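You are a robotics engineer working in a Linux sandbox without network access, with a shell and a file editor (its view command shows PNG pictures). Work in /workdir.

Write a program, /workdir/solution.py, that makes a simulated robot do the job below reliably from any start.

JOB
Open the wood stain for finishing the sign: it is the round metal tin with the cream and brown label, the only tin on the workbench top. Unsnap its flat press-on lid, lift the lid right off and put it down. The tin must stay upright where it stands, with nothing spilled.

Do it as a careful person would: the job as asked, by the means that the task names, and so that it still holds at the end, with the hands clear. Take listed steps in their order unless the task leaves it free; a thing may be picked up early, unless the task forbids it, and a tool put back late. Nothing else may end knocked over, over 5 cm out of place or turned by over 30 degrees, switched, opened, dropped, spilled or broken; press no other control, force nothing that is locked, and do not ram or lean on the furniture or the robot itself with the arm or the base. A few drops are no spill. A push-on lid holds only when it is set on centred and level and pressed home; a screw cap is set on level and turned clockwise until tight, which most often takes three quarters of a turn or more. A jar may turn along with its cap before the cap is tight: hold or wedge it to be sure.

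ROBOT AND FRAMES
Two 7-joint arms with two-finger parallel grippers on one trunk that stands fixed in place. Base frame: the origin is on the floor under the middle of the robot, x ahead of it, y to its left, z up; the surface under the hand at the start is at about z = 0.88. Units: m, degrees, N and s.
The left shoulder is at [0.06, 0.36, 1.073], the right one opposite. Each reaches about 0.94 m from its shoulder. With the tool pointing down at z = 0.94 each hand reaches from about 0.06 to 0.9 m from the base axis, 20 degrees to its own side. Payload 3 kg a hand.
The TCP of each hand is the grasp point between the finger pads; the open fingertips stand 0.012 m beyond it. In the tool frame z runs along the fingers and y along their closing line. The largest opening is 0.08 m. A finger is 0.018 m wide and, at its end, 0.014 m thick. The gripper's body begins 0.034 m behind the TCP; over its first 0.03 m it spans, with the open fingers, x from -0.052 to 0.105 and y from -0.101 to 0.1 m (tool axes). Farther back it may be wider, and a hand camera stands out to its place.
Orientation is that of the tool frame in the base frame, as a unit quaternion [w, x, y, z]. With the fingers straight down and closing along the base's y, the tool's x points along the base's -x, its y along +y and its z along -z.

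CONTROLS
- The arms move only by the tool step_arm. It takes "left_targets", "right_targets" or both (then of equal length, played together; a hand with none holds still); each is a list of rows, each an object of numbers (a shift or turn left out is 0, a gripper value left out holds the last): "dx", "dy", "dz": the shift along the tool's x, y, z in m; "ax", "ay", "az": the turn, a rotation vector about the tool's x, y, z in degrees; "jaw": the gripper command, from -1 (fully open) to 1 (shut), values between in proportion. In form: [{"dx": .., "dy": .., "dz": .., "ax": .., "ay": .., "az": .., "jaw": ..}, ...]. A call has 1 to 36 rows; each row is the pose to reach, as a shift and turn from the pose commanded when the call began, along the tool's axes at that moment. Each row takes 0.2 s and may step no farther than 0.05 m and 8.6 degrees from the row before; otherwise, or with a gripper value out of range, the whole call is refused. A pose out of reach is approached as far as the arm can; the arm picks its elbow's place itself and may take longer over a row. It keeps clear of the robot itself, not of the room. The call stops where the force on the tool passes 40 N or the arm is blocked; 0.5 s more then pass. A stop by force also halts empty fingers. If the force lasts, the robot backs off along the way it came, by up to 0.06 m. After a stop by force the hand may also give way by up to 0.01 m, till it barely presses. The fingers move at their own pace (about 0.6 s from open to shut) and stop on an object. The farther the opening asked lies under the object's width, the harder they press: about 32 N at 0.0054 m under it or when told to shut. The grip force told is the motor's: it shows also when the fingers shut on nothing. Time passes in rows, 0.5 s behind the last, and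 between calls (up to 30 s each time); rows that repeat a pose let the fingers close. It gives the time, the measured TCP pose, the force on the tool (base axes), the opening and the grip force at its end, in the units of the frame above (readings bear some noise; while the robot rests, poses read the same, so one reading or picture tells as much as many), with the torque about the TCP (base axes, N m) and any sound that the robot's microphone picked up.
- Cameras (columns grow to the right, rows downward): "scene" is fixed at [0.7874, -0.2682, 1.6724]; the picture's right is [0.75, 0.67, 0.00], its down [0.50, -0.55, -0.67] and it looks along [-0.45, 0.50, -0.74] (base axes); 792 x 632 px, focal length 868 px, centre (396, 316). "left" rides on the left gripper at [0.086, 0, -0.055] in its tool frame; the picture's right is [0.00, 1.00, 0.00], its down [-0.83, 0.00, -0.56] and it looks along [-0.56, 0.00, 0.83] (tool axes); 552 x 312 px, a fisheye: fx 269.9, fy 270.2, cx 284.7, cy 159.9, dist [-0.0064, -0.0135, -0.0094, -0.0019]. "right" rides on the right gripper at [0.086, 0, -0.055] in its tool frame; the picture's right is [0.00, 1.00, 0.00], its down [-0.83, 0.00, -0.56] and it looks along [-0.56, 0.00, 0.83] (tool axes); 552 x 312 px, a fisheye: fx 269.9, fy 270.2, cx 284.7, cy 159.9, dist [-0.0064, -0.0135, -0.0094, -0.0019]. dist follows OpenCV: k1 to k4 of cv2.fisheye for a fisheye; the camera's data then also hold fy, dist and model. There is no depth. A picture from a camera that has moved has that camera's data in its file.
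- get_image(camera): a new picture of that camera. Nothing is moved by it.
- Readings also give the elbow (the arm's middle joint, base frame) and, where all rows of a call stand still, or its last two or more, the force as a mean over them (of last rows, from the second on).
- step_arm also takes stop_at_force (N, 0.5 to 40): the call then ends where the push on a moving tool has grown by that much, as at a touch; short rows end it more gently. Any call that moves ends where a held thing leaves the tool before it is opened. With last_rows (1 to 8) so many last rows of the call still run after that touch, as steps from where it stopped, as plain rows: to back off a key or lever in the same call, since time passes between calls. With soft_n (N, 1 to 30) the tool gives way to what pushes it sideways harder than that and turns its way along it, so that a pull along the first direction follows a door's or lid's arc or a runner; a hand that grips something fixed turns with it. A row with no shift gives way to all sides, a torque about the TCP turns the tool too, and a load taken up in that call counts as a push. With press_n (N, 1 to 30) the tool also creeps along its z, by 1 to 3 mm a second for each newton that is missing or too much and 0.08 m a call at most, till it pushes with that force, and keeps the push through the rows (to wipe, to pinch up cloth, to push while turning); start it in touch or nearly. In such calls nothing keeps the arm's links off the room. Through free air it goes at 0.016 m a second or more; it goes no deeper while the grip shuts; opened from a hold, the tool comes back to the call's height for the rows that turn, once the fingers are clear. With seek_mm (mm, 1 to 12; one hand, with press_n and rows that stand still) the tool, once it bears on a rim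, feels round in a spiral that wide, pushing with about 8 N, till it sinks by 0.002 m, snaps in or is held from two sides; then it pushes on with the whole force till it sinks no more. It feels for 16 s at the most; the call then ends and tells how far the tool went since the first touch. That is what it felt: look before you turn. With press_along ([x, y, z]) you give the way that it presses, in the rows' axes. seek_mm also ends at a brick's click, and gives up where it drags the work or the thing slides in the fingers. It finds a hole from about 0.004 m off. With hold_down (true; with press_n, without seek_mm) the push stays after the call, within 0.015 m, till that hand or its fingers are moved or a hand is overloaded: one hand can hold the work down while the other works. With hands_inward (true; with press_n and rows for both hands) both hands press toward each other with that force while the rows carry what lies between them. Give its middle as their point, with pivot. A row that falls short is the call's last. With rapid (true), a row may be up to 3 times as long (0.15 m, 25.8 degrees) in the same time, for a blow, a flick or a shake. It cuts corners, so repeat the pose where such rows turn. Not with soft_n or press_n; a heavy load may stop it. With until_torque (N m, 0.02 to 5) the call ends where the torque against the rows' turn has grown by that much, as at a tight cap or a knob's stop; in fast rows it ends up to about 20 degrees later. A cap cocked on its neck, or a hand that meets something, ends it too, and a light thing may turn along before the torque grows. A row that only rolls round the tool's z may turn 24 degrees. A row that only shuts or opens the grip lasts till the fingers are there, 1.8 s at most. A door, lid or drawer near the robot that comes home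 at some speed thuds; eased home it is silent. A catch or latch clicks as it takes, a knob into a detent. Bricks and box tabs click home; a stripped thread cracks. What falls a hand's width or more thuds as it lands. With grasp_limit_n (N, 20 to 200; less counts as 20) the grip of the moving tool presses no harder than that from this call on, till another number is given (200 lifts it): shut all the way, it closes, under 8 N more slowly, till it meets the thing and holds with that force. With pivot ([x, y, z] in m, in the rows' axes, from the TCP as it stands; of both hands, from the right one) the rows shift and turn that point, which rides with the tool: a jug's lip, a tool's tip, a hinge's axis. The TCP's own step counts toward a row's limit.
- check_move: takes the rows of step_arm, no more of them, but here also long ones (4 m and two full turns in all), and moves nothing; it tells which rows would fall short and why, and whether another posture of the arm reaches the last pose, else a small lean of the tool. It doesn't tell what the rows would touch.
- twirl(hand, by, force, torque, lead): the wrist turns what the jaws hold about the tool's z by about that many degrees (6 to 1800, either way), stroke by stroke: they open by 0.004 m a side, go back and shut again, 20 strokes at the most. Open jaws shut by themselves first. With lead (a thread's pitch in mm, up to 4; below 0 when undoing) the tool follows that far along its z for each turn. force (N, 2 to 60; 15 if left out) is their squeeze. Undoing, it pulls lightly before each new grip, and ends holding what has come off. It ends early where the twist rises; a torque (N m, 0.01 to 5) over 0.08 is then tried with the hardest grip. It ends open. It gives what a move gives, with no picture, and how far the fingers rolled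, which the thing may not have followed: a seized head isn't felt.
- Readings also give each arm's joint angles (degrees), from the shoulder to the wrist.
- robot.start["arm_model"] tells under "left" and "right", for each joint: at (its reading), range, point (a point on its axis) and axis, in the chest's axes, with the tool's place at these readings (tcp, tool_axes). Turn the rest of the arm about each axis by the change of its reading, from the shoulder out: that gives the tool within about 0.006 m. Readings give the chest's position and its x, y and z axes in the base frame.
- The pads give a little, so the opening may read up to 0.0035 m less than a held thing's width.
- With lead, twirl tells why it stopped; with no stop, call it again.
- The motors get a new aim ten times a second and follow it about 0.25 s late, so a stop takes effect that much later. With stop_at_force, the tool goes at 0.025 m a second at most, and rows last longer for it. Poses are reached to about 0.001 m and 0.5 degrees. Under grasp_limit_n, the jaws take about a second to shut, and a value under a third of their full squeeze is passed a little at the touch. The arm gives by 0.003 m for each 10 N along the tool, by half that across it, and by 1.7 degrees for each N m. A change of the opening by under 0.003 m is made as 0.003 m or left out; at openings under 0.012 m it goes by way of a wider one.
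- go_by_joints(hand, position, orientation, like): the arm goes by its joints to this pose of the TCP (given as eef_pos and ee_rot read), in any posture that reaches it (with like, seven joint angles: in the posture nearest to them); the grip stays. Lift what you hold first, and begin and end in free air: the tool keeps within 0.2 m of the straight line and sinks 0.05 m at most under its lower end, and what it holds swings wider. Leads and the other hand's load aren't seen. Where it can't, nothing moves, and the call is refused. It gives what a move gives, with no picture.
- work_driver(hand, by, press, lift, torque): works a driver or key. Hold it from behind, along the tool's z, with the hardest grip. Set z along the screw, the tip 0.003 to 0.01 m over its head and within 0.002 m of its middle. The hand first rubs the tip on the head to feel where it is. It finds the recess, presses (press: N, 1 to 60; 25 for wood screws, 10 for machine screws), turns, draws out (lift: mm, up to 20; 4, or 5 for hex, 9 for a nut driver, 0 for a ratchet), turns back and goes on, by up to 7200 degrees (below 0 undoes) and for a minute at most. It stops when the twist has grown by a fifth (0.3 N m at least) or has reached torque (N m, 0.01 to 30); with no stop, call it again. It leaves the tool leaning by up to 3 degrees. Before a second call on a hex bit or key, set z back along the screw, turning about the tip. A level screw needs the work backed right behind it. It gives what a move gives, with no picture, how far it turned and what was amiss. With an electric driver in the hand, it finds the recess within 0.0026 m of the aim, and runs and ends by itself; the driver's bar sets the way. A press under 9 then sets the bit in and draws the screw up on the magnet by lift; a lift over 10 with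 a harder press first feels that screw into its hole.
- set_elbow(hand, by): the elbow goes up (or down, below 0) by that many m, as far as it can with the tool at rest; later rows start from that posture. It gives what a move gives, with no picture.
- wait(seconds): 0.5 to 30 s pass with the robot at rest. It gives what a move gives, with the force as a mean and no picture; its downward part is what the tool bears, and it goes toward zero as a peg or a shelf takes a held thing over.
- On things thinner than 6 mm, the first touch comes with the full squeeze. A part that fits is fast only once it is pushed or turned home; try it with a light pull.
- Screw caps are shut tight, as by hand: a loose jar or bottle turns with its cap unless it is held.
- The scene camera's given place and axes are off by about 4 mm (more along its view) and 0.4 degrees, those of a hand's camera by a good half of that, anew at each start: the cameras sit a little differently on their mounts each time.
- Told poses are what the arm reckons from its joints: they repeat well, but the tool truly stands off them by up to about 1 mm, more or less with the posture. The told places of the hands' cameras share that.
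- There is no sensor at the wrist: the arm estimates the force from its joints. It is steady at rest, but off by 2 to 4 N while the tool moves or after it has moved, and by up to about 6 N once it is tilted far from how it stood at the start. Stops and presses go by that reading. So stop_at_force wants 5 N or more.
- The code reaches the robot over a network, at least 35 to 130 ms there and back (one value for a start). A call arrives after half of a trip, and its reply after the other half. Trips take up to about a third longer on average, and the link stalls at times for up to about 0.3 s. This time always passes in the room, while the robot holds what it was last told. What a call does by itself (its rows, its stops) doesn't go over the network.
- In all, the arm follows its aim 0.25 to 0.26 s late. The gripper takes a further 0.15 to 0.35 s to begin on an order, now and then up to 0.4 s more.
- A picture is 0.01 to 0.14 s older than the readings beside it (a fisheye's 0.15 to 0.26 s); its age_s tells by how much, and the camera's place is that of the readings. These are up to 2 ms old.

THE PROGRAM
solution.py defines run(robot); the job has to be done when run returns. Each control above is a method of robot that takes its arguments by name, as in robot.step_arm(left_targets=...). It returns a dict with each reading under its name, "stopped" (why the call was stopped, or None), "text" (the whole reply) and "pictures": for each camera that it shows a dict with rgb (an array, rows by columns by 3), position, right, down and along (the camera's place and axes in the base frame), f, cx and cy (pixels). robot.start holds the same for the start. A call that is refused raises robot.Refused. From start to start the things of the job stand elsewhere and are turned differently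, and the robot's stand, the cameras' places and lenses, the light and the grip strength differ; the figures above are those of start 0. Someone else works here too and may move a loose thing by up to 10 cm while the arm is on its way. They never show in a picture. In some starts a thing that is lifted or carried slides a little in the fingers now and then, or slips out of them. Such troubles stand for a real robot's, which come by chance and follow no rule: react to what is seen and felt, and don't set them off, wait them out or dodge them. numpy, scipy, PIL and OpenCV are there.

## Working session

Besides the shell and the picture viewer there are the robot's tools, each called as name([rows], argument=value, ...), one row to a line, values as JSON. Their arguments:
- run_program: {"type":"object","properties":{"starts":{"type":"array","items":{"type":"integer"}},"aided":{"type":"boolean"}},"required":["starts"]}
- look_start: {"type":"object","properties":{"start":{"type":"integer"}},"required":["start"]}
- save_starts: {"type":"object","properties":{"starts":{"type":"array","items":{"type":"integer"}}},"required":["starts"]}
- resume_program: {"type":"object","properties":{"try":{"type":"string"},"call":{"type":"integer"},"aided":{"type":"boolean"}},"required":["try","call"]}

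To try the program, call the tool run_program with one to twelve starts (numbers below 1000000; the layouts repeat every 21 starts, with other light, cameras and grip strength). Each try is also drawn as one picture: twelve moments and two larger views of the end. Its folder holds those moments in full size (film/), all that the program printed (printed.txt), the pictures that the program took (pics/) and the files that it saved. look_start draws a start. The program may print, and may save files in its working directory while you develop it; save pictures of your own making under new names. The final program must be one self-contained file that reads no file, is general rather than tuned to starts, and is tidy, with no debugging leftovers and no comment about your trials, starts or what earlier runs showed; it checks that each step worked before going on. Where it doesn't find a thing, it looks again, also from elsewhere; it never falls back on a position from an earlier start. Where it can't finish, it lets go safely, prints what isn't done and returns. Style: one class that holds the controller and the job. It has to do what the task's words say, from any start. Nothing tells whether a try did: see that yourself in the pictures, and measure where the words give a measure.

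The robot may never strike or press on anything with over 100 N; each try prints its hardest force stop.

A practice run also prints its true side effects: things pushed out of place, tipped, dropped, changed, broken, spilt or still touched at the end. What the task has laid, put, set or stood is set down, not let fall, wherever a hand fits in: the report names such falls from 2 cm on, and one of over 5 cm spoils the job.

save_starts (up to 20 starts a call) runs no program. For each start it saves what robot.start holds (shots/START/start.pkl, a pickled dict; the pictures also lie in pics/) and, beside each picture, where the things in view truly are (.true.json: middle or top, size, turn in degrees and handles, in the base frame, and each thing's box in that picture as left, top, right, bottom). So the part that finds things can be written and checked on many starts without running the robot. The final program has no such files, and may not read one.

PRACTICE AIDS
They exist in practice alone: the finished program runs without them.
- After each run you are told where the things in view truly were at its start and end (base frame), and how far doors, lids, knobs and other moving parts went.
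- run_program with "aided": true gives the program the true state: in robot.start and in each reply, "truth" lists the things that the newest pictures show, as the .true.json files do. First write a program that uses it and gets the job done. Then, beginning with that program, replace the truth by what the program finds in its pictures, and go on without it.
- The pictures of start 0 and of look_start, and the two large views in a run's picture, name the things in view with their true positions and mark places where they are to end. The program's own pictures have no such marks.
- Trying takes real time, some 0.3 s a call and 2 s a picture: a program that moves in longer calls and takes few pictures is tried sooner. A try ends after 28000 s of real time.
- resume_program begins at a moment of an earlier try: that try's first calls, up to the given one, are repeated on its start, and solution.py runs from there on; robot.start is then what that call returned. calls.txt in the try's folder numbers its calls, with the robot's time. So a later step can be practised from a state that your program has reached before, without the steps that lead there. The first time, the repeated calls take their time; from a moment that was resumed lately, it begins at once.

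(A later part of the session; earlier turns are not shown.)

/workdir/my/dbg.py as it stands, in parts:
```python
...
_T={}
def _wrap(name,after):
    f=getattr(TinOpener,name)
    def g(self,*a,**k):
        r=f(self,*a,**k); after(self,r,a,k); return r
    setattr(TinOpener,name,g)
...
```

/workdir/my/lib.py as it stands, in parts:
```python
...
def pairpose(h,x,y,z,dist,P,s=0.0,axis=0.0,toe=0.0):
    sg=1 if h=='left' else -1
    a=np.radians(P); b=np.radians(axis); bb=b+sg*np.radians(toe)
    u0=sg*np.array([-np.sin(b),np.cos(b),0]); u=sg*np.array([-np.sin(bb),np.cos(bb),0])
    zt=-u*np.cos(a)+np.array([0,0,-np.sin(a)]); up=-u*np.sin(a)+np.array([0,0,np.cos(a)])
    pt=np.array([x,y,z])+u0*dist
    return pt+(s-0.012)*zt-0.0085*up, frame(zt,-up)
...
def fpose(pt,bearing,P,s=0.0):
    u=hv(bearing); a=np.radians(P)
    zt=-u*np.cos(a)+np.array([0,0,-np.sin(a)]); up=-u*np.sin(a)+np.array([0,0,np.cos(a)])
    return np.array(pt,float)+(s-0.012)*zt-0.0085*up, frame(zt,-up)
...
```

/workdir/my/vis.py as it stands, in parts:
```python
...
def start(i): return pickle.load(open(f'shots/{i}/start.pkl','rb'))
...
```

run_program(starts=[6,8], aided=true)

```text
start 6: the program ran to its end; ended at 64 s after 41 calls; force stops 0; side effects: none; picture: runs/027_start6/film.png
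truly, at the start (base frame, m): wood stain tin middle [0.554, 0.023, 0.938], turned -38.0 degrees; lid middle [0.554, 0.023, 0.999], turned -38.0 degrees; pencil middle [0.57, -0.2, 0.884], turned -78.0 degrees; double-sided sign middle [0.683, 0.289, 0.886], turned -88.0 degrees; paint brush middle [0.72, -0.073, 0.888], turned -95.0 degrees; index card middle [0.63, -0.44, 0.881], turned -86.0 degrees
truly, at the end (base frame, m): wood stain tin middle [0.554, 0.022, 0.938], turned -34.0 degrees; lid middle [0.542, -0.341, 0.882], turned -34.0 degrees; pencil middle [0.57, -0.2, 0.884], turned -78.0 degrees; index card middle [0.63, -0.44, 0.881], turned -86.0 degrees; rubber stamp middle [0.77, -0.44, 0.919], turned -90.0 degrees; steel parts dish middle [0.66, -0.64, 0.901], turned 0.0 degrees; paint brush middle [0.72, -0.073, 0.888], turned -95.0 degrees; stirring rod middle [0.8, -0.073, 0.883], turned -85.0 degrees; paper cup middle [0.95, -0.133, 0.936], turned 0.0 degrees
truly, parts that move: left workbench drawer slides from 0 (shut) to 385 (open) mm: 0 at the start, 0 to 0 on the way, 0 at the end; right workbench drawer slides from 0 (shut) to 385 (open) mm: 0 at the start, 0 to 0 on the way, 0 at the end; vice jaw slides from 0 (shut) to 80 (open) mm: -0 at the start, -0 to -0 on the way, -0 at the end; vice screw bar turns from 0 (shut) to 200 (open) degrees: -0 at the start, -0 to -0 on the way, -0 at the end
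K cal err [1.4 0.2] bias [-2.3 -0.1]
  cmd h31.0 z13.0 | h30.9 z[13.2 13.4] H1 
  cmd h31.0 z13.0 | h31.1 z[12.3 12.5] H1 
  cmd h31.0 z7.0 | h31.2 z[9.7 9.2] H-0 
  cmd h50.0 z60.0 | h50.7 z[59.4 59.8] H-0 
K touch True top 1001.4 dz 0.2
K spot 807 [ 545. -340.    0.]
K loc err [ 1.6 -1.5] lid-tin [0. 0. 0.] tilt 0 tin [0.554, 0.023]
  cmd h58.0 z-2.7 | h57.8 z[-2.7 -2.9] H1 
  cmd h58.0 z-2.7 | h58.2 z[-2.8 -2.8] H1 
  cmd h49.5 z-2.7 | h52.0 z[-2.3 -2.9] H6 
  cmd h49.5 z-5.0 | h51.9 z[-4.1 -4.1] H5 
  cmd h47.0 z-4.7 | h51.6 z[-4.1 -4.2] H11 
  cmd h46.0 z-4.0 | h51.4 z[-4.1 -4.2] H12 
  cmd h44.0 z-4.0 | h51.2 z[-4.  -4.1] H17 
  cmd h42.0 z-4.0 | h51.4 z[-3.8 -4. ] H20 
  cmd h40.0 z-4.0 | h46.0 z[-0.8 -0.3] H12 P
  cmd h38.0 z-2.0 | h45.3 z[-0.1 -0.2] H15 P
  cmd h38.0 z50.0 | h44.2 z[50.1 49.8] H14 P
open True [35.7 32.3]
K prise True popped True lid-tin [-2. -1. 65.] tilt 6 tin [0.554, 0.022]
  cmd h46.4 z63.4 | h51.8 z[63.9 63.1] H14 P
  cmd h46.4 z63.4 | h51.7 z[63.6 64.7] H14 P
  cmd h46.4 z-81.3 | h51.7 z[-81.7 -80.4] H13 P
  cmd h46.4 z-91.3 | h51.6 z[-91.6 -90.3] H13 P
  cmd h46.4 z-100.3 | h51.7 z[-101.3  -98.9] H14 P
  cmd h51.0 z-101.8 | h52.0 z[-100.7 -101.5] H4 P
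  cmd h58.0 z-101.8 | h58.4 z[-101.6 -101.3] H1 P
  cmd h63.0 z-98.3 | h63.1 z[-97.8 -98.1] H0 P
  cmd h63.0 z63.4 | h63.4 z[64.  63.6] H1 P
The tin is open and its lid lies on the bench.

start 8: the program ran to its end; ended at 64 s after 41 calls; force stops 0; side effects: none; picture: runs/027_start8/film.png
truly, at the start (base frame, m): wood stain tin middle [0.6, 0.007, 0.938], turned 8.0 degrees; lid middle [0.6, 0.007, 0.999], turned 8.0 degrees; double-sided sign middle [0.683, 0.301, 0.886], turned -88.0 degrees; pencil middle [0.57, -0.2, 0.884], turned -78.0 degrees; paint brush middle [0.72, -0.061, 0.888], turned -95.0 degrees; stirring rod middle [0.8, -0.061, 0.883], turned -85.0 degrees; rubber stamp middle [0.77, -0.44, 0.919], turned -90.0 degrees; paper cup middle [0.95, -0.121, 0.936], turned 0.0 degrees; index card middle [0.63, -0.44, 0.881], turned -86.0 degrees
truly, at the end (base frame, m): wood stain tin middle [0.601, 0.007, 0.938], turned 11.0 degrees; pencil middle [0.57, -0.2, 0.884], turned -78.0 degrees; lid middle [0.546, -0.337, 0.882], turned 11.0 degrees; index card middle [0.63, -0.44, 0.881], turned -86.0 degrees; rubber stamp middle [0.77, -0.44, 0.919], turned -90.0 degrees; steel parts dish middle [0.66, -0.64, 0.901], turned 0.0 degrees; paint brush middle [0.72, -0.061, 0.888], turned -95.0 degrees; stirring rod middle [0.8, -0.061, 0.883], turned -85.0 degrees; paper cup middle [0.95, -0.121, 0.936], turned 0.0 degrees
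truly, parts that move: vice jaw slides from 0 (shut) to 80 (open) mm: -0 at the start, -0 to -0 on the way, -0 at the end; vice screw bar turns from 0 (shut) to 200 (open) degrees: -0 at the start, -0 to -0 on the way, -0 at the end; left workbench drawer slides from 0 (shut) to 385 (open) mm: 0 at the start, 0 to 0 on the way, 0 at the end; right workbench drawer slides from 0 (shut) to 385 (open) mm: 0 at the start, 0 to 0 on the way, 0 at the end
K cal err [-1.6 -0.4] bias [ 1.5 -4.1]
  cmd h31.0 z13.0 | h30.9 z[12.9 13. ] H-0 
  cmd h31.0 z13.0 | h31.5 z[13.2 12.9] H0 
  cmd h31.0 z7.0 | h31.4 z[9.4 9.1] H0 
  cmd h50.0 z60.0 | h50.8 z[60.3 60. ] H-0 
K touch True top 1001.2 dz 0.1
K spot 772 [ 545. -335.    0.]
K loc err [-1.3  0.2] lid-tin [0. 0. 0.] tilt 0 tin [0.6, 0.007]
  cmd h58.0 z-2.7 | h58.3 z[-2.1 -2.6] H1 
  cmd h58.0 z-2.7 | h58.0 z[-3.3 -2.6] H-0 
  cmd h49.5 z-2.7 | h51.6 z[-2.4 -2.4] H6 
  cmd h49.5 z-5.0 | h51.8 z[-4.1 -3.7] H5 
  cmd h47.0 z-4.7 | h51.7 z[-3.8 -3.6] H10 
  cmd h46.0 z-4.0 | h51.6 z[-3.7 -3.7] H12 
  cmd h44.0 z-4.0 | h51.3 z[-3.9 -3.8] H16 
  cmd h42.0 z-4.0 | h51.2 z[-3.8 -3.8] H19 
  cmd h40.0 z-4.0 | h45.9 z[-0.6 -0. ] H12 P
  cmd h38.0 z-2.0 | h44.2 z[0.5 0.8] H12 P
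  cmd h38.0 z50.0 | h43.4 z[50.3 49.4] H13 P
open True [30.2 32.1]
K prise True popped True lid-tin [ 0.  1. 67.] tilt 3 tin [0.601, 0.007]
  cmd h46.4 z63.4 | h51.6 z[62.2 62.7] H12 P
  cmd h46.4 z63.4 | h51.7 z[63.9 63. ] H16 P
  cmd h46.4 z-81.3 | h51.8 z[-83.  -81.2] H16 P
  cmd h46.4 z-91.3 | h51.7 z[-92.6 -91.3] H16 P
  cmd h46.4 z-100.3 | h51.7 z[-101.4 -100.3] H15 P
  cmd h51.0 z-101.8 | h51.8 z[-101.2 -101.3] H4 P
  cmd h58.0 z-101.8 | h56.7 z[-101.4 -101.2] H-4 P
  cmd h63.0 z-98.3 | h62.7 z[-99.4 -99. ] H-1 P
  cmd h63.0 z63.4 | h62.6 z[62.6 63. ] H-1 P
The tin is open and its lid lies on the bench.
```

View /workdir/runs/027_start6/film.png

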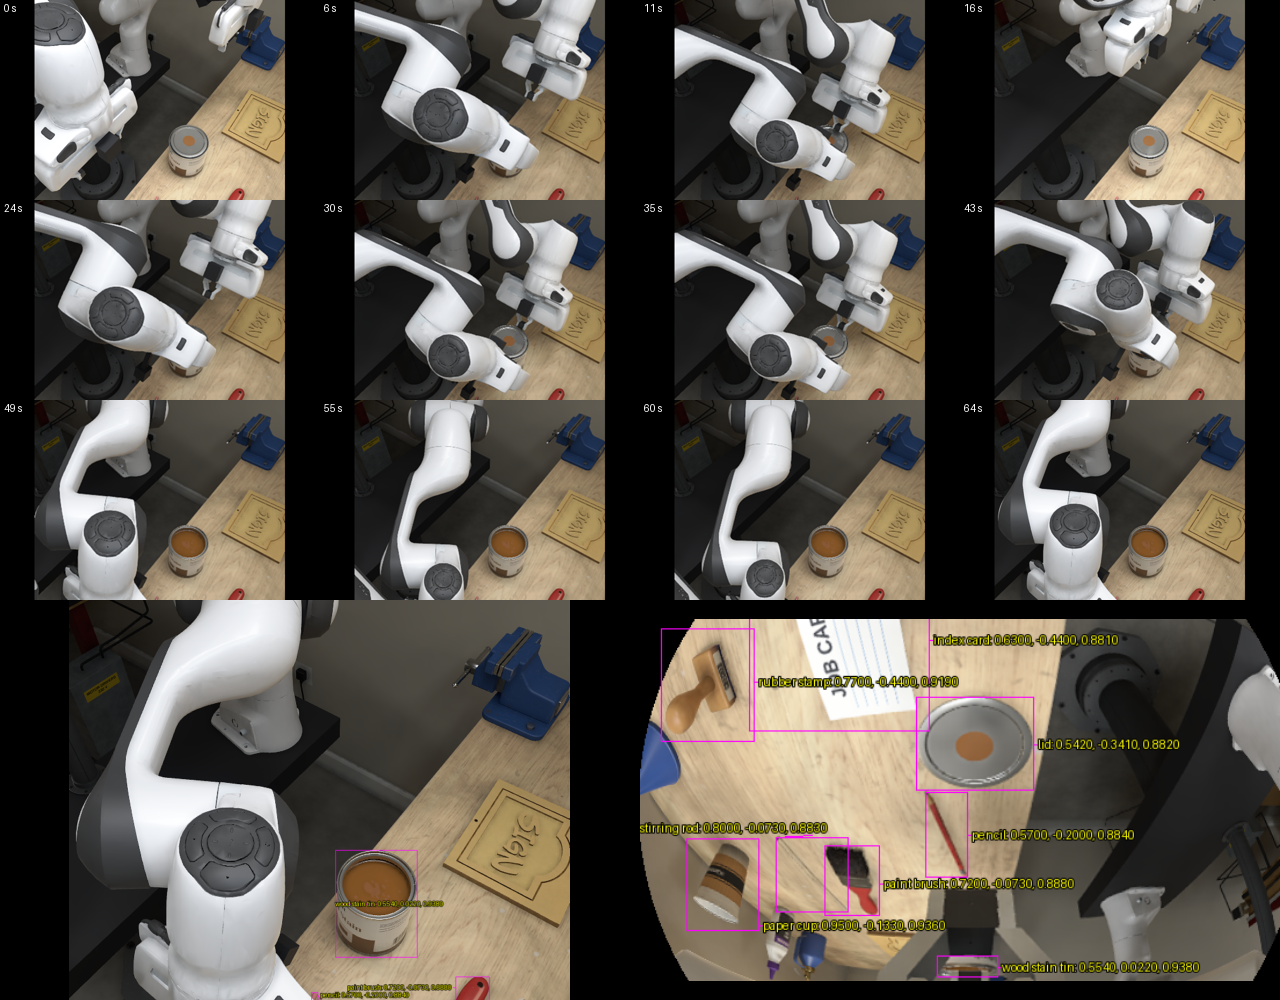

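```bash
cd /workdir; ls runs/027_start6; python3 - <<'EOF'
s=open('my/dbg.py').read()
s=s.replace("_T={}\n","_T={}\n_say=print\ndef _log(*a):\n    with open('log.txt','a') as f: _say(*a,file=f)\n",1)
head,tail=s.split("def _wrap",1)
s=head+"def _wrap"+tail.replace("print(","_log(")
open('my/dbg.py','w').write(s)
EOF
cat > my/k.sh <<'EOF'
#!/bin/bash
# key lines of the last batch
n=${2:-$(ls runs | sort | tail -1 | cut -d_ -f1)}
for d in $(ls -d runs/${n}_* | sort -V); do echo -n "${d#runs/}: "; grep -h -E "${1:-^K|STOP}" $(find $d -name log.txt) | sed 's/^K //' | tr '\n' ';'; echo; done
EOF
chmod +x my/k.sh; cat my/sol.py my/dbg.py > solution.py
```

```text
calls.txt
film
film.png
map.png
pics
printed.txt
solution.py
```

run_program(starts=[42,43,44,45,46,47,49,51,52,53], aided=true)

```text
start 42: the program ran to its end; ended at 63 s after 40 calls; force stops 0; side effects: none; picture: runs/028_start42/film.png
truly, at the start (base frame, m): wood stain tin middle [0.541, 0.048, 0.938], turned -9.0 degrees; lid middle [0.541, 0.048, 0.999], turned -9.0 degrees; pencil middle [0.57, -0.15, 0.884], turned -78.0 degrees; double-sided sign middle [0.683, 0.401, 0.886], turned -88.0 degrees; index card middle [0.63, -0.39, 0.881], turned -86.0 degrees; paint brush middle [0.72, 0.039, 0.888], turned -95.0 degrees; vice jaw middle [0.485, 0.67, 0.95], slid to -0.0 (shut 0.0, open 0.08); rubber stamp middle [0.77, -0.39, 0.919], turned -90.0 degrees; vice screw bar middle [0.41, 0.67, 0.926], turned to -0.0 degrees (shut 0.0, open 200.0); left workbench drawer middle [0.667, 0.379, 0.759], slid to 0.0 (shut 0.0, open 0.385)
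truly, at the end (base frame, m): wood stain tin middle [0.541, 0.05, 0.938], turned -11.0 degrees; lid middle [0.544, -0.292, 0.882], turned -11.0 degrees; pencil middle [0.57, -0.15, 0.884], turned -78.0 degrees; index card middle [0.63, -0.39, 0.881], turned -86.0 degrees; rubber stamp middle [0.77, -0.39, 0.919], turned -90.0 degrees; steel parts dish middle [0.66, -0.59, 0.901], turned 0.0 degrees; paint brush middle [0.72, 0.039, 0.888], turned -95.0 degrees; stirring rod middle [0.8, 0.039, 0.883], turned -85.0 degrees
truly, parts that move: vice jaw slides from 0 (shut) to 80 (open) mm: -0 at the start, -0 to -0 on the way, -0 at the end; vice screw bar turns from 0 (shut) to 200 (open) degrees: -0 at the start, -0 to -0 on the way, -0 at the end; left workbench drawer slides from 0 (shut) to 385 (open) mm: 0 at the start, 0 to 0 on the way, 0 at the end; right workbench drawer slides from 0 (shut) to 385 (open) mm: 0 at the start, 0 to 0 on the way, 0 at the end
The tin is open and its lid lies on the bench.

start 43: the program ran to its end; ended at 66 s after 40 calls; force stops 0; side effects: none; picture: runs/028_start43/film.png
truly, at the start (base frame, m): wood stain tin middle [0.527, -0.036, 0.938], turned 175.0 degrees; double-sided sign middle [0.683, 0.315, 0.886], turned -88.0 degrees; lid middle [0.527, -0.036, 0.999], turned 175.0 degrees; pencil middle [0.57, -0.2, 0.884], turned -78.0 degrees; index card middle [0.63, -0.44, 0.881], turned -86.0 degrees; rubber stamp middle [0.77, -0.44, 0.919], turned -90.0 degrees; paint brush middle [0.72, -0.047, 0.888], turned -95.0 degrees; steel parts dish middle [0.66, -0.64, 0.901], turned 0.0 degrees; vice jaw middle [0.485, 0.62, 0.95], slid to -0.0 (shut 0.0, open 0.08)
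truly, at the end (base frame, m): wood stain tin middle [0.525, -0.035, 0.938], turned 169.0 degrees; lid middle [0.541, -0.338, 0.882], turned -176.0 degrees; pencil middle [0.57, -0.2, 0.884], turned -78.0 degrees; index card middle [0.63, -0.44, 0.881], turned -86.0 degrees; rubber stamp middle [0.77, -0.44, 0.919], turned -90.0 degrees; steel parts dish middle [0.66, -0.64, 0.901], turned 0.0 degrees; paint brush middle [0.72, -0.047, 0.888], turned -95.0 degrees; stirring rod middle [0.8, -0.047, 0.883], turned -85.0 degrees; funnel middle [0.98, -0.37, 0.942], turned 0.0 degrees
truly, parts that move: vice jaw slides from 0 (shut) to 80 (open) mm: -0 at the start, -0 to -0 on the way, -0 at the end; right workbench drawer slides from 0 (shut) to 385 (open) mm: 0 at the start, 0 to 0 on the way, 0 at the end; vice screw bar turns from 0 (shut) to 200 (open) degrees: -0 at the start, -0 to -0 on the way, -0 at the end; left workbench drawer slides from 0 (shut) to 385 (open) mm: 0 at the start, 0 to 0 on the way, 0 at the end
The tin is open and its lid lies on the bench.

start 44: the program ran to its end; ended at 66 s after 40 calls; force stops 0; side effects: none; picture: runs/028_start44/film.png
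truly, at the start (base frame, m): wood stain tin middle [0.527, 0.08, 0.938], turned 99.0 degrees; lid middle [0.527, 0.08, 0.999], turned 99.0 degrees; pencil middle [0.57, -0.2, 0.884], turned -78.0 degrees; paint brush middle [0.72, -0.085, 0.888], turned -95.0 degrees; stirring rod middle [0.8, -0.085, 0.883], turned -85.0 degrees; double-sided sign middle [0.683, 0.277, 0.886], turned -88.0 degrees; index card middle [0.63, -0.44, 0.881], turned -86.0 degrees; rubber stamp middle [0.77, -0.44, 0.919], turned -90.0 degrees; vice jaw middle [0.485, 0.62, 0.95], slid to -0.0 (shut 0.0, open 0.08); paper cup middle [0.95, -0.145, 0.936], turned 0.0 degrees; vice screw bar middle [0.41, 0.62, 0.926], turned to -0.0 degrees (shut 0.0, open 200.0); right workbench drawer middle [0.667, -0.329, 0.759], slid to 0.0 (shut 0.0, open 0.385)
truly, at the end (base frame, m): wood stain tin middle [0.527, 0.079, 0.938], turned 101.0 degrees; pencil middle [0.57, -0.2, 0.884], turned -78.0 degrees; lid middle [0.544, -0.336, 0.882], turned 102.0 degrees; index card middle [0.63, -0.44, 0.881], turned -86.0 degrees; rubber stamp middle [0.77, -0.44, 0.919], turned -90.0 degrees; paint brush middle [0.72, -0.085, 0.888], turned -95.0 degrees; steel parts dish middle [0.66, -0.64, 0.901], turned 0.0 degrees; stirring rod middle [0.8, -0.085, 0.883], turned -85.0 degrees; paper cup middle [0.95, -0.145, 0.936], turned 0.0 degrees
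truly, parts that move: vice jaw slides from 0 (shut) to 80 (open) mm: -0 at the start, -0 to -0 on the way, -0 at the end; vice screw bar turns from 0 (shut) to 200 (open) degrees: -0 at the start, -0 to -0 on the way, -0 at the end; right workbench drawer slides from 0 (shut) to 385 (open) mm: 0 at the start, 0 to 0 on the way, 0 at the end; left workbench drawer slides from 0 (shut) to 385 (open) mm: 0 at the start, 0 to 0 on the way, 0 at the end
The tin is open and its lid lies on the bench.

start 45: the program ran to its end; ended at 68 s after 41 calls; force stops 0; side effects: none; picture: runs/028_start45/film.png
truly, at the start (base frame, m): wood stain tin middle [0.65, -0.057, 0.938], turned 0.0 degrees; lid middle [0.65, -0.057, 0.999], turned 0.0 degrees; pencil middle [0.57, -0.25, 0.884], turned -78.0 degrees; double-sided sign middle [0.683, 0.145, 0.886], turned -88.0 degrees; paint brush middle [0.72, -0.217, 0.888], turned -95.0 degrees; stirring rod middle [0.8, -0.217, 0.883], turned -85.0 degrees; index card middle [0.63, -0.49, 0.881], turned -86.0 degrees; rubber stamp middle [0.77, -0.49, 0.919], turned -90.0 degrees; paper cup middle [0.95, -0.277, 0.936], turned 0.0 degrees
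truly, at the end (base frame, m): wood stain tin middle [0.639, -0.058, 0.938], turned 10.0 degrees; lid middle [0.597, 0.342, 0.882], turned -49.0 degrees; double-sided sign middle [0.683, 0.145, 0.886], turned -88.0 degrees; vice jaw middle [0.485, 0.57, 0.95], slid to -0.0 (shut 0.0, open 0.08); vice screw bar middle [0.41, 0.57, 0.926], turned to -0.0 degrees (shut 0.0, open 200.0); oil can middle [0.98, 0.28, 0.973], turned -80.0 degrees; glue bottle middle [0.98, 0.07, 0.967], turned -90.0 degrees
truly, parts that move: vice jaw slides from 0 (shut) to 80 (open) mm: -0 at the start, -0 to -0 on the way, -0 at the end; vice screw bar turns from 0 (shut) to 200 (open) degrees: -0 at the start, -0 to -0 on the way, -0 at the end; right workbench drawer slides from 0 (shut) to 385 (open) mm: 0 at the start, 0 to 0 on the way, 0 at the end; left workbench drawer slides from 0 (shut) to 385 (open) mm: 0 at the start, 0 to 0 on the way, 0 at the end
The tin is open and its lid lies on the bench.

start 46: the program ran to its end; ended at 64 s after 41 calls; force stops 0; side effects: none; picture: runs/028_start46/film.png
truly, at the start (base frame, m): wood stain tin middle [0.599, -0.029, 0.938], turned -36.0 degrees; lid middle [0.599, -0.029, 0.999], turned -36.0 degrees; pencil middle [0.57, -0.2, 0.884], turned -78.0 degrees; double-sided sign middle [0.761, 0.222, 0.886], turned -88.0 degrees; index card middle [0.63, -0.44, 0.881], turned -86.0 degrees; paint brush middle [0.798, -0.14, 0.888], turned -95.0 degrees; rubber stamp middle [0.77, -0.44, 0.919], turned -90.0 degrees; vice jaw middle [0.485, 0.62, 0.95], slid to -0.0 (shut 0.0, open 0.08)
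truly, at the end (base frame, m): wood stain tin middle [0.599, -0.029, 0.938], turned -34.0 degrees; lid middle [0.579, 0.266, 0.882], turned -34.0 degrees; double-sided sign middle [0.761, 0.222, 0.886], turned -88.0 degrees; vice jaw middle [0.485, 0.62, 0.95], slid to -0.0 (shut 0.0, open 0.08); vice screw bar middle [0.41, 0.62, 0.926], turned to -0.0 degrees (shut 0.0, open 200.0); glue bottle middle [0.98, 0.12, 0.967], turned -90.0 degrees; oil can middle [0.98, 0.33, 0.973], turned -80.0 degrees; pencil middle [0.57, -0.2, 0.884], turned -78.0 degrees; paint brush middle [0.798, -0.14, 0.888], turned -95.0 degrees
truly, parts that move: vice jaw slides from 0 (shut) to 80 (open) mm: -0 at the start, -0 to -0 on the way, -0 at the end; vice screw bar turns from 0 (shut) to 200 (open) degrees: -0 at the start, -0 to -0 on the way, -0 at the end; right workbench drawer slides from 0 (shut) to 385 (open) mm: 0 at the start, 0 to 0 on the way, 0 at the end; left workbench drawer slides from 0 (shut) to 385 (open) mm: 0 at the start, 0 to 0 on the way, 0 at the end
The tin is open and its lid lies on the bench.

start 47: the program ran to its end; ended at 67 s after 41 calls; force stops 0; side effects: none; picture: runs/028_start47/film.png
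truly, at the start (base frame, m): wood stain tin middle [0.626, 0.063, 0.938], turned 75.0 degrees; lid middle [0.626, 0.063, 0.999], turned 75.0 degrees; double-sided sign middle [0.738, 0.272, 0.886], turned -88.0 degrees; pencil middle [0.57, -0.15, 0.884], turned -78.0 degrees; paint brush middle [0.775, -0.09, 0.888], turned -95.0 degrees; index card middle [0.63, -0.39, 0.881], turned -86.0 degrees; rubber stamp middle [0.77, -0.39, 0.919], turned -90.0 degrees; stirring rod middle [0.855, -0.09, 0.883], turned -85.0 degrees
truly, at the end (base frame, m): wood stain tin middle [0.627, 0.063, 0.938], turned 78.0 degrees; lid middle [0.555, 0.314, 0.882], turned 64.0 degrees; double-sided sign middle [0.738, 0.272, 0.886], turned -88.0 degrees; vice jaw middle [0.485, 0.67, 0.95], slid to -0.0 (shut 0.0, open 0.08); vice screw bar middle [0.41, 0.67, 0.926], turned to -0.0 degrees (shut 0.0, open 200.0); pencil middle [0.57, -0.15, 0.884], turned -78.0 degrees; oil can middle [0.98, 0.38, 0.973], turned -80.0 degrees
truly, parts that move: right workbench drawer slides from 0 (shut) to 385 (open) mm: 0 at the start, 0 to 0 on the way, 0 at the end; vice jaw slides from 0 (shut) to 80 (open) mm: -0 at the start, -0 to -0 on the way, -0 at the end; vice screw bar turns from 0 (shut) to 200 (open) degrees: -0 at the start, -0 to -0 on the way, -0 at the end; left workbench drawer slides from 0 (shut) to 385 (open) mm: 0 at the start, 0 to 0 on the way, 0 at the end
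The tin is open and its lid lies on the bench.

start 49: the program ran to its end; ended at 68 s after 42 calls; force stops 0; side effects: none; picture: runs/028_start49/film.png
truly, at the start (base frame, m): wood stain tin middle [0.65, -0.083, 0.938], turned 0.0 degrees; lid middle [0.65, -0.083, 0.999], turned 0.0 degrees; double-sided sign middle [0.683, 0.119, 0.886], turned -88.0 degrees; pencil middle [0.57, -0.25, 0.884], turned -78.0 degrees; paint brush middle [0.72, -0.243, 0.888], turned -95.0 degrees; index card middle [0.63, -0.49, 0.881], turned -86.0 degrees; stirring rod middle [0.8, -0.243, 0.883], turned -85.0 degrees; rubber stamp middle [0.77, -0.49, 0.919], turned -90.0 degrees
truly, at the end (base frame, m): wood stain tin middle [0.641, -0.083, 0.938], turned 10.0 degrees; lid middle [0.608, 0.32, 0.882], turned -34.0 degrees; double-sided sign middle [0.683, 0.119, 0.886], turned -88.0 degrees; vice jaw middle [0.485, 0.57, 0.95], slid to -0.0 (shut 0.0, open 0.08); vice screw bar middle [0.41, 0.57, 0.926], turned to -0.0 degrees (shut 0.0, open 200.0); oil can middle [0.98, 0.28, 0.973], turned -80.0 degrees; glue bottle middle [0.98, 0.07, 0.967], turned -90.0 degrees
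truly, parts that move: vice jaw slides from 0 (shut) to 80 (open) mm: -0 at the start, -0 to -0 on the way, -0 at the end; vice screw bar turns from 0 (shut) to 200 (open) degrees: -0 at the start, -0 to -0 on the way, -0 at the end; right workbench drawer slides from 0 (shut) to 385 (open) mm: 0 at the start, 0 to 0 on the way, 0 at the end; left workbench drawer slides from 0 (shut) to 385 (open) mm: 0 at the start, 0 to 0 on the way, 0 at the end
The tin is open and its lid lies on the bench.

start 51: the program ran to its end; ended at 70 s after 42 calls; force stops 1, the hardest at 40 N; side effects: none; picture: runs/028_start51/film.png
truly, at the start (base frame, m): wood stain tin middle [0.586, 0.084, 0.938], turned 123.0 degrees; lid middle [0.586, 0.084, 0.999], turned 123.0 degrees; vice jaw middle [0.485, 0.57, 0.95], slid to -0.0 (shut 0.0, open 0.08); pencil middle [0.57, -0.25, 0.884], turned -78.0 degrees; double-sided sign middle [0.683, 0.285, 0.886], turned -88.0 degrees; vice screw bar middle [0.41, 0.57, 0.926], turned to -0.0 degrees (shut 0.0, open 200.0); paint brush middle [0.72, -0.077, 0.888], turned -95.0 degrees
truly, at the end (base frame, m): wood stain tin middle [0.586, 0.085, 0.938], turned 124.0 degrees; lid middle [0.538, -0.376, 0.882], turned 138.0 degrees; pencil middle [0.57, -0.25, 0.884], turned -78.0 degrees; index card middle [0.63, -0.49, 0.881], turned -86.0 degrees; rubber stamp middle [0.77, -0.49, 0.919], turned -90.0 degrees; steel parts dish middle [0.66, -0.69, 0.901], turned 0.0 degrees; paint brush middle [0.72, -0.077, 0.888], turned -95.0 degrees; stirring rod middle [0.8, -0.077, 0.883], turned -85.0 degrees; funnel middle [0.98, -0.42, 0.942], turned 0.0 degrees
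truly, parts that move: vice jaw slides from 0 (shut) to 80 (open) mm: -0 at the start, -0 to -0 on the way, -0 at the end; vice screw bar turns from 0 (shut) to 200 (open) degrees: -0 at the start, -0 to -0 on the way, -0 at the end; left workbench drawer slides from 0 (shut) to 385 (open) mm: 0 at the start, 0 to 0 on the way, 0 at the end; right workbench drawer slides from 0 (shut) to 385 (open) mm: 0 at the start, 0 to 0 on the way, 0 at the end
The tin is open and its lid lies on the bench.

start 52: the program ran to its end; ended at 66 s after 40 calls; force stops 0; side effects: none; picture: runs/028_start52/film.png
truly, at the start (base frame, m): wood stain tin middle [0.601, -0.077, 0.938], turned -168.0 degrees; lid middle [0.601, -0.077, 0.999], turned -168.0 degrees; paint brush middle [0.77, -0.018, 0.888], turned -95.0 degrees; double-sided sign middle [0.733, 0.344, 0.886], turned -88.0 degrees; pencil middle [0.62, -0.25, 0.884], turned -78.0 degrees; stirring rod middle [0.85, -0.018, 0.883], turned -85.0 degrees; left workbench drawer middle [0.717, 0.279, 0.759], slid to 0.0 (shut 0.0, open 0.385); glue bottle middle [1.03, 0.07, 0.967], turned -90.0 degrees
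truly, at the end (base frame, m): wood stain tin middle [0.601, -0.075, 0.938], turned -168.0 degrees; lid middle [0.596, 0.171, 0.882], turned -139.0 degrees; paint brush middle [0.77, -0.018, 0.888], turned -95.0 degrees; double-sided sign middle [0.733, 0.344, 0.886], turned -88.0 degrees; stirring rod middle [0.85, -0.018, 0.883], turned -85.0 degrees; vice jaw middle [0.535, 0.57, 0.95], slid to -0.0 (shut 0.0, open 0.08); pencil middle [0.62, -0.25, 0.884], turned -78.0 degrees; glue bottle middle [1.03, 0.07, 0.967], turned -90.0 degrees; paper cup middle [1.0, -0.078, 0.936], turned 0.0 degrees; oil can middle [1.03, 0.28, 0.973], turned -80.0 degrees
truly, parts that move: left workbench drawer slides from 0 (shut) to 385 (open) mm: 0 at the start, 0 to 0 on the way, 0 at the end; right workbench drawer slides from 0 (shut) to 385 (open) mm: 0 at the start, 0 to 0 on the way, 0 at the end; vice jaw slides from 0 (shut) to 80 (open) mm: -0 at the start, -0 to -0 on the way, -0 at the end; vice screw bar turns from 0 (shut) to 200 (open) degrees: -0 at the start, -0 to -0 on the way, -0 at the end
The tin is open and its lid lies on the bench.

start 53: the program ran to its end; ended at 64 s after 41 calls; force stops 0; side effects: none; picture: runs/028_start53/film.png
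truly, at the start (base frame, m): wood stain tin middle [0.645, 0.016, 0.938], turned -163.0 degrees; lid middle [0.645, 0.016, 0.999], turned -163.0 degrees; double-sided sign middle [0.825, 0.222, 0.886], turned -88.0 degrees; pencil middle [0.62, -0.2, 0.884], turned -78.0 degrees; index card middle [0.68, -0.44, 0.881], turned -86.0 degrees; left workbench drawer middle [0.717, 0.329, 0.759], slid to 0.0 (shut 0.0, open 0.385)
truly, at the end (base frame, m): wood stain tin middle [0.644, 0.016, 0.938], turned -168.0 degrees; lid middle [0.591, -0.338, 0.882], turned -154.0 degrees; pencil middle [0.62, -0.2, 0.884], turned -78.0 degrees; index card middle [0.68, -0.44, 0.881], turned -86.0 degrees; rubber stamp middle [0.82, -0.44, 0.919], turned -90.0 degrees; steel parts dish middle [0.71, -0.64, 0.901], turned 0.0 degrees; paint brush middle [0.862, -0.14, 0.888], turned -95.0 degrees; stirring rod middle [0.942, -0.14, 0.883], turned -85.0 degrees; funnel middle [1.03, -0.37, 0.942], turned 0.0 degrees
truly, parts that move: left workbench drawer slides from 0 (shut) to 385 (open) mm: 0 at the start, 0 to 0 on the way, 0 at the end; right workbench drawer slides from 0 (shut) to 385 (open) mm: 0 at the start, 0 to 0 on the way, 0 at the end; vice jaw slides from 0 (shut) to 80 (open) mm: -0 at the start, -0 to -0 on the way, -0 at the end; vice screw bar turns from 0 (shut) to 200 (open) degrees: -0 at the start, -0 to -0 on the way, -0 at the end
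The tin is open and its lid lies on the bench.
```

```bash
cd /workdir; my/k.sh
```

```text
028_start42: cal err [-1.7 -0.9] bias [ 1.9 -2.2];touch True top 1001.9 dz 0.4;spot 2324 [ 545. -290.    0.];loc err [-1.2  1.2] lid-tin [0. 0. 0.] tilt 0 tin [0.541, 0.048];prise True popped True lid-tin [ 0.  1. 67.] tilt 4 tin [0.541, 0.05];
028_start43: cal err [-0.3  0.7] bias [ 0.4 -0.4];touch True top 1001.5 dz -0.2;spot 958 [ 545. -335.   15.];loc err [-0.1  1.3] lid-tin [0. 0. 0.] tilt 0 tin [0.527, -0.036];prise True popped True lid-tin [-1.  0. 66.] tilt 3 tin [0.525, -0.035];
028_start44: cal err [-0.6 -0.5] bias [1.1 3.3];touch True top 1001.3 dz -0.1;spot 1197 [ 545. -335.    0.];loc err [-0.8 -0.4] lid-tin [0. 0. 0.] tilt 0 tin [0.527, 0.08];prise True popped True lid-tin [ 0.  1. 68.] tilt 1 tin [0.527, 0.079];
028_start45: cal err [-0.9 -1.1] bias [4.5 2.6];touch True top 1001.7 dz 0.2;spot 986 [605. 330. -60.];loc err [-1.2 -0.7] lid-tin [0. 0. 0.] tilt 0 tin [0.65, -0.057];prise True popped True lid-tin [-2.  2. 64.] tilt 5 tin [0.639, -0.058];
028_start46: cal err [-0.3  0.2] bias [-1.9 -0.1];touch True top 1001.6 dz 0.0;spot 3101 [580. 265.   0.];loc err [-0.6  0.6] lid-tin [0. 0. 0.] tilt 0 tin [0.599, -0.029];prise True popped True lid-tin [ 0. -1. 67.] tilt 4 tin [0.599, -0.029];
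028_start47: cal err [-0. -0.] bias [-0.4  4.6];touch True top 1001.3 dz -0.0;spot 2530 [555. 315. -15.];loc err [-0.1  0.4] lid-tin [0. 0. 0.] tilt 0 tin [0.626, 0.063];prise True popped True lid-tin [ 0.  0. 69.] tilt 1 tin [0.627, 0.063];
028_start49: cal err [-0.1  0.8] bias [-0.4  1.3];touch True top 1001.4 dz 0.0;spot 1665 [615. 315. -45.];loc err [-0.6  0.6] lid-tin [0. 0. 0.] tilt 0 tin [0.65, -0.083];prise True popped True lid-tin [ 0.  0. 66.] tilt 9 tin [0.641, -0.083];
028_start51: cal err [-0.7 -1.3] bias [-0.2 -2. ];touch True top 1001.5 dz 0.2;spot 1019 [ 540. -375.   15.];loc err [-1.  -0.2] lid-tin [0. 0. 0.] tilt 0 tin [0.586, 0.084];STOP stopped in row 2 (right hand): the force on the tool passed its limit at 40 N (t;prise True popped True lid-tin [-2.  2. 63.] tilt 9 tin [0.586, 0.085];
028_start52: cal err [-0.3  0.9] bias [1.9 1.2];touch True top 1001.6 dz 0.1;spot 824 [600. 170.  30.];loc err [-0.2  1.9] lid-tin [0. 0. 0.] tilt 0 tin [0.601, -0.077];prise True popped True lid-tin [-1. -1. 68.] tilt 2 tin [0.601, -0.075];
028_start53: cal err [0.4 0.1] bias [ 0.2 -0.4];touch True top 1001.2 dz 0.1;spot 1335 [ 595. -335.   15.];loc err [0.6 0.7] lid-tin [0. 0. 0.] tilt 0 tin [0.645, 0.016];prise True popped True lid-tin [-1.  2. 65.] tilt 5 tin [0.644, 0.016];
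```

```bash
cd /workdir; for s in 45 49 51 43; do echo $s; grep -A14 "K loc" runs/028_start$s/log.txt | tail -13 | cut -c1-230; done; for d in runs/028*; do grep -B1 -m1 " P$" $d/log.txt | tr '\n' ' '; echo; done
```

```text
45
  cmd h58.0 z-2.7 | h57.8 z[-2.9 -2.9] H-1 
  cmd h49.5 z-2.7 | h52.4 z[-2.5 -1.9] H6 
  cmd h49.5 z-5.0 | h52.4 z[-3.6 -3.8] H6 
  cmd h47.0 z-4.7 | h52.3 z[-3.7 -3.7] H9 
  cmd h46.0 z-4.0 | h52.2 z[-3.7 -3.8] H11 
  cmd h44.0 z-4.0 | h52.1 z[-3.6 -3.8] H16 
  cmd h42.0 z-4.0 | h46.0 z[-1.4  0.2] H8 P
  cmd h38.0 z-2.0 | h44.9 z[-0.5  0.6] H14 P
  cmd h38.0 z50.0 | h44.3 z[50.6 50.3] H13 P
open True [36.5 31.4]
K prise True popped True lid-tin [-2.  2. 64.] tilt 5 tin [0.639, -0.058]
  cmd h46.4 z63.4 | h51.6 z[64.5 63.6] H11 P
  cmd h46.4 z63.4 | h51.2 z[65.3 61.5] H16 P
49
  cmd h58.0 z-2.7 | h57.7 z[-2.3 -2.6] H1 
  cmd h49.5 z-2.7 | h52.7 z[-2.5 -2.3] H7 
  cmd h49.5 z-5.0 | h52.7 z[-4.  -3.9] H7 
  cmd h47.0 z-4.7 | h52.6 z[-3.9 -3.9] H11 
  cmd h46.0 z-4.0 | h52.6 z[-3.9 -3.8] H14 
  cmd h44.0 z-4.0 | h52.5 z[-3.8 -3.8] H17 
  cmd h42.0 z-4.0 | h46.9 z[-1.2 -0.4] H9 P
  cmd h40.0 z-4.0 | h45.7 z[-0.5  0.1] H13 P
  cmd h38.0 z-2.0 | h44.5 z[0.6 0.8] H14 P
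  cmd h38.0 z50.0 | h43.4 z[50.  50.3] H11 P
open True [36.4 33.6]
K prise True popped True lid-tin [ 0.  0. 66.] tilt 9 tin [0.641, -0.083]
  cmd h46.4 z63.4 | h51.7 z[63. 64.] H11 P
51
  cmd h58.0 z-2.7 | h58.4 z[-2.4 -2.7] H-0 
  cmd h49.5 z-2.7 | h51.8 z[-2.7 -3.1] H4 
  cmd h49.5 z-5.0 | h51.6 z[-3.9 -3.7] H4 
  cmd h47.0 z-4.7 | h51.4 z[-3.9 -3.7] H10 
  cmd h46.0 z-4.0 | h51.4 z[-3.8 -3.7] H11 
  cmd h44.0 z-4.0 | h51.2 z[-3.8 -3.8] H15 
  cmd h42.0 z-4.0 | h51.4 z[-3.8 -3.7] H19 
STOP stopped in row 2 (right hand): the force on the tool passed its limit at 40 N (t
  cmd h40.0 z-4.0 | h48.4 z[-1.9 -1.6] H1 P
  cmd h38.0 z-2.0 | h45.8 z[ 0.  -0.8] H18 P
  cmd h38.0 z50.0 | h45.4 z[52.4 48.4] H18 P
open True [40.2 42.9]
K prise True popped True lid-tin [-2.  2. 63.] tilt 9 tin [0.586, 0.085]
43
  cmd h58.0 z-2.7 | h58.0 z[-3.2 -2.4] H1 
  cmd h49.5 z-2.7 | h52.0 z[-3.8 -2.8] H6 
  cmd h49.5 z-5.0 | h52.1 z[-4.  -3.9] H7 
  cmd h47.0 z-4.7 | h51.6 z[-3.8 -3.9] H12 
  cmd h46.0 z-4.0 | h51.4 z[-3.7 -3.9] H14 
  cmd h44.0 z-4.0 | h47.2 z[-1.6 -1. ] H8 P
  cmd h42.0 z-4.0 | h46.1 z[-0.8 -0.1] H10 P
  cmd h38.0 z-2.0 | h44.5 z[0.4 0.6] H16 P
  cmd h38.0 z50.0 | h43.8 z[49.4 50.5] H16 P
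open True [34.1 30. ]
K prise True popped True lid-tin [-1.  0. 66.] tilt 3 tin [0.525, -0.035]
  cmd h46.4 z63.4 | h51.7 z[62.6 63.8] H16 P
  cmd h46.4 z63.4 | h51.6 z[60.3 65.5] H17 P
  cmd h44.0 z-4.0 | h50.8 z[-4.1 -3.7] H16    cmd h42.0 z-4.0 | h45.6 z[-0.7 -0.6] H9 P 
  cmd h46.0 z-4.0 | h51.4 z[-3.7 -3.9] H14    cmd h44.0 z-4.0 | h47.2 z[-1.6 -1. ] H8 P 
  cmd h44.0 z-4.0 | h51.3 z[-3.5 -3.7] H18    cmd h42.0 z-4.0 | h45.9 z[-0.3 -0.2] H11 P 
  cmd h44.0 z-4.0 | h52.1 z[-3.6 -3.8] H16    cmd h42.0 z-4.0 | h46.0 z[-1.4  0.2] H8 P 
  cmd h42.0 z-4.0 | h51.8 z[-4.1 -3.9] H20    cmd h40.0 z-4.0 | h45.7 z[-0.4  0.1] H12 P 
  cmd h42.0 z-4.0 | h51.4 z[-3.7 -3.6] H19    cmd h40.0 z-4.0 | h44.7 z[-0.   0.9] H8 P 
  cmd h44.0 z-4.0 | h52.5 z[-3.8 -3.8] H17    cmd h42.0 z-4.0 | h46.9 z[-1.2 -0.4] H9 P 
STOP stopped in row 2 (right hand): the force on the tool passed its limit at 40 N (t   cmd h40.0 z-4.0 | h48.4 z[-1.9 -1.6] H1 P 
  cmd h44.0 z-4.0 | h51.3 z[-3.9 -3.9] H15    cmd h42.0 z-4.0 | h45.6 z[-0.4 -0.1] H9 P 
  cmd h42.0 z-4.0 | h51.7 z[-3.7 -3.6] H20    cmd h40.0 z-4.0 | h45.4 z[-0.3  1. ] H13 P 
```

```bash
cd /workdir; cat > my/reach.py <<'EOF'
import sys; sys.path.insert(0,'my')
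from lib import *
def wd(p,R,sg):
    zt=R[:,2]; v=np.array([0.06,0.36*sg,1.073])-(p-0.2104*zt); ax=v@zt
    return np.hypot(ax,np.linalg.norm(v-ax*zt)-0.088)
def lean(c,h,P,phi,off,dist=0.042,z=0.997,toe=0):
    sg=1 if h=='left' else -1
    pt=np.array([c[0],c[1]+sg*dist,z]); p,R=fpose(pt,sg*(90+toe),P)
    ex=R[:,1]*np.sign(R[0,1]); p=p-ex*off
    Q=Rot.from_rotvec(R[:,0]*np.radians(phi)).as_matrix()
    if (Q@R)[0,2]<R[0,2]: Q=Q.T
    return pt+Q@(p-pt),Q@R
if __name__=='__main__':
  c=(0.866,0.011)
  print('single finger ok',[round(wd(*lean(c,h,56,0,0.0455,0.04),s),4) for h,s in(('left',1),('right',-1))])
  print('toe 16',[round(wd(*pairpose(h,0.866,0.011,0.997,0.045,58,toe=16),s),4) for h,s in(('left',1),('right',-1))])
  for P in (58,52,46,40):
    print(P,[round(wd(*lean(c,'right',P,phi,0),-1),3) for phi in (0,4,6,8,10,12,14,16,20)])
EOF
python3 my/reach.py; python3 - <<'EOF'
import pickle
s=pickle.load(open('/workdir/shots/17/start.pkl','rb')); print(s['arm_model']['right'])
EOF
```

```text
single finger ok [np.float64(0.6998), np.float64(0.7051)]
toe 16 [np.float64(0.7135), np.float64(0.719)]
58 [np.float64(0.75), np.float64(0.736), np.float64(0.729), np.float64(0.722), np.float64(0.715), np.float64(0.709), np.float64(0.702), np.float64(0.696), np.float64(0.685)]
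52 [np.float64(0.744), np.float64(0.73), np.float64(0.723), np.float64(0.716), np.float64(0.71), np.float64(0.703), np.float64(0.697), np.float64(0.691), np.float64(0.68)]
46 [np.float64(0.739), np.float64(0.725), np.float64(0.718), np.float64(0.711), np.float64(0.705), np.float64(0.699), np.float64(0.692), np.float64(0.687), np.float64(0.676)]
40 [np.float64(0.735), np.float64(0.721), np.float64(0.714), np.float64(0.707), np.float64(0.701), np.float64(0.695), np.float64(0.689), np.float64(0.683), np.float64(0.672)]
{'at': [8.78, -20.17, 5.34, 124.94, 1.83, 75.3, 13.25], 'range': [[-164.0, 164.0], [-99.0, 99.0], [-164.0, 164.0], [6.0, 174.0], [-164.0, 164.0], [-33.0, 179.0], [-209.0, 119.0]], 'point': [[0.06, -0.36, 0.0], [0.06, -0.36, 0.0], [-0.0477, -0.3766, 0.2966], [0.0273, -0.3573, 0.3249], [0.4085, -0.2643, 0.3063], [0.4085, -0.2643, 0.3063], [0.4939, -0.2442, 0.1991]], 'axis': [[0.0, 0.0, 1.0], [-0.1527, 0.9883, 0.0], [-0.3408, -0.0527, 0.9387], [-0.2383, 0.9707, -0.0321], [0.9407, 0.2225, -0.256], [-0.2305, 0.9731, -0.0011], [-0.0021, -0.0017, -1.0]], 'slides': [False, False, False, False, False, False, False], 'tcp': [0.4937, -0.2444, 0.0991], 'tool_axes': [[-1.0, -0.0013, 0.0021], [-0.0013, 1.0, -0.0017], [-0.0021, -0.0017, -1.0]]}
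```

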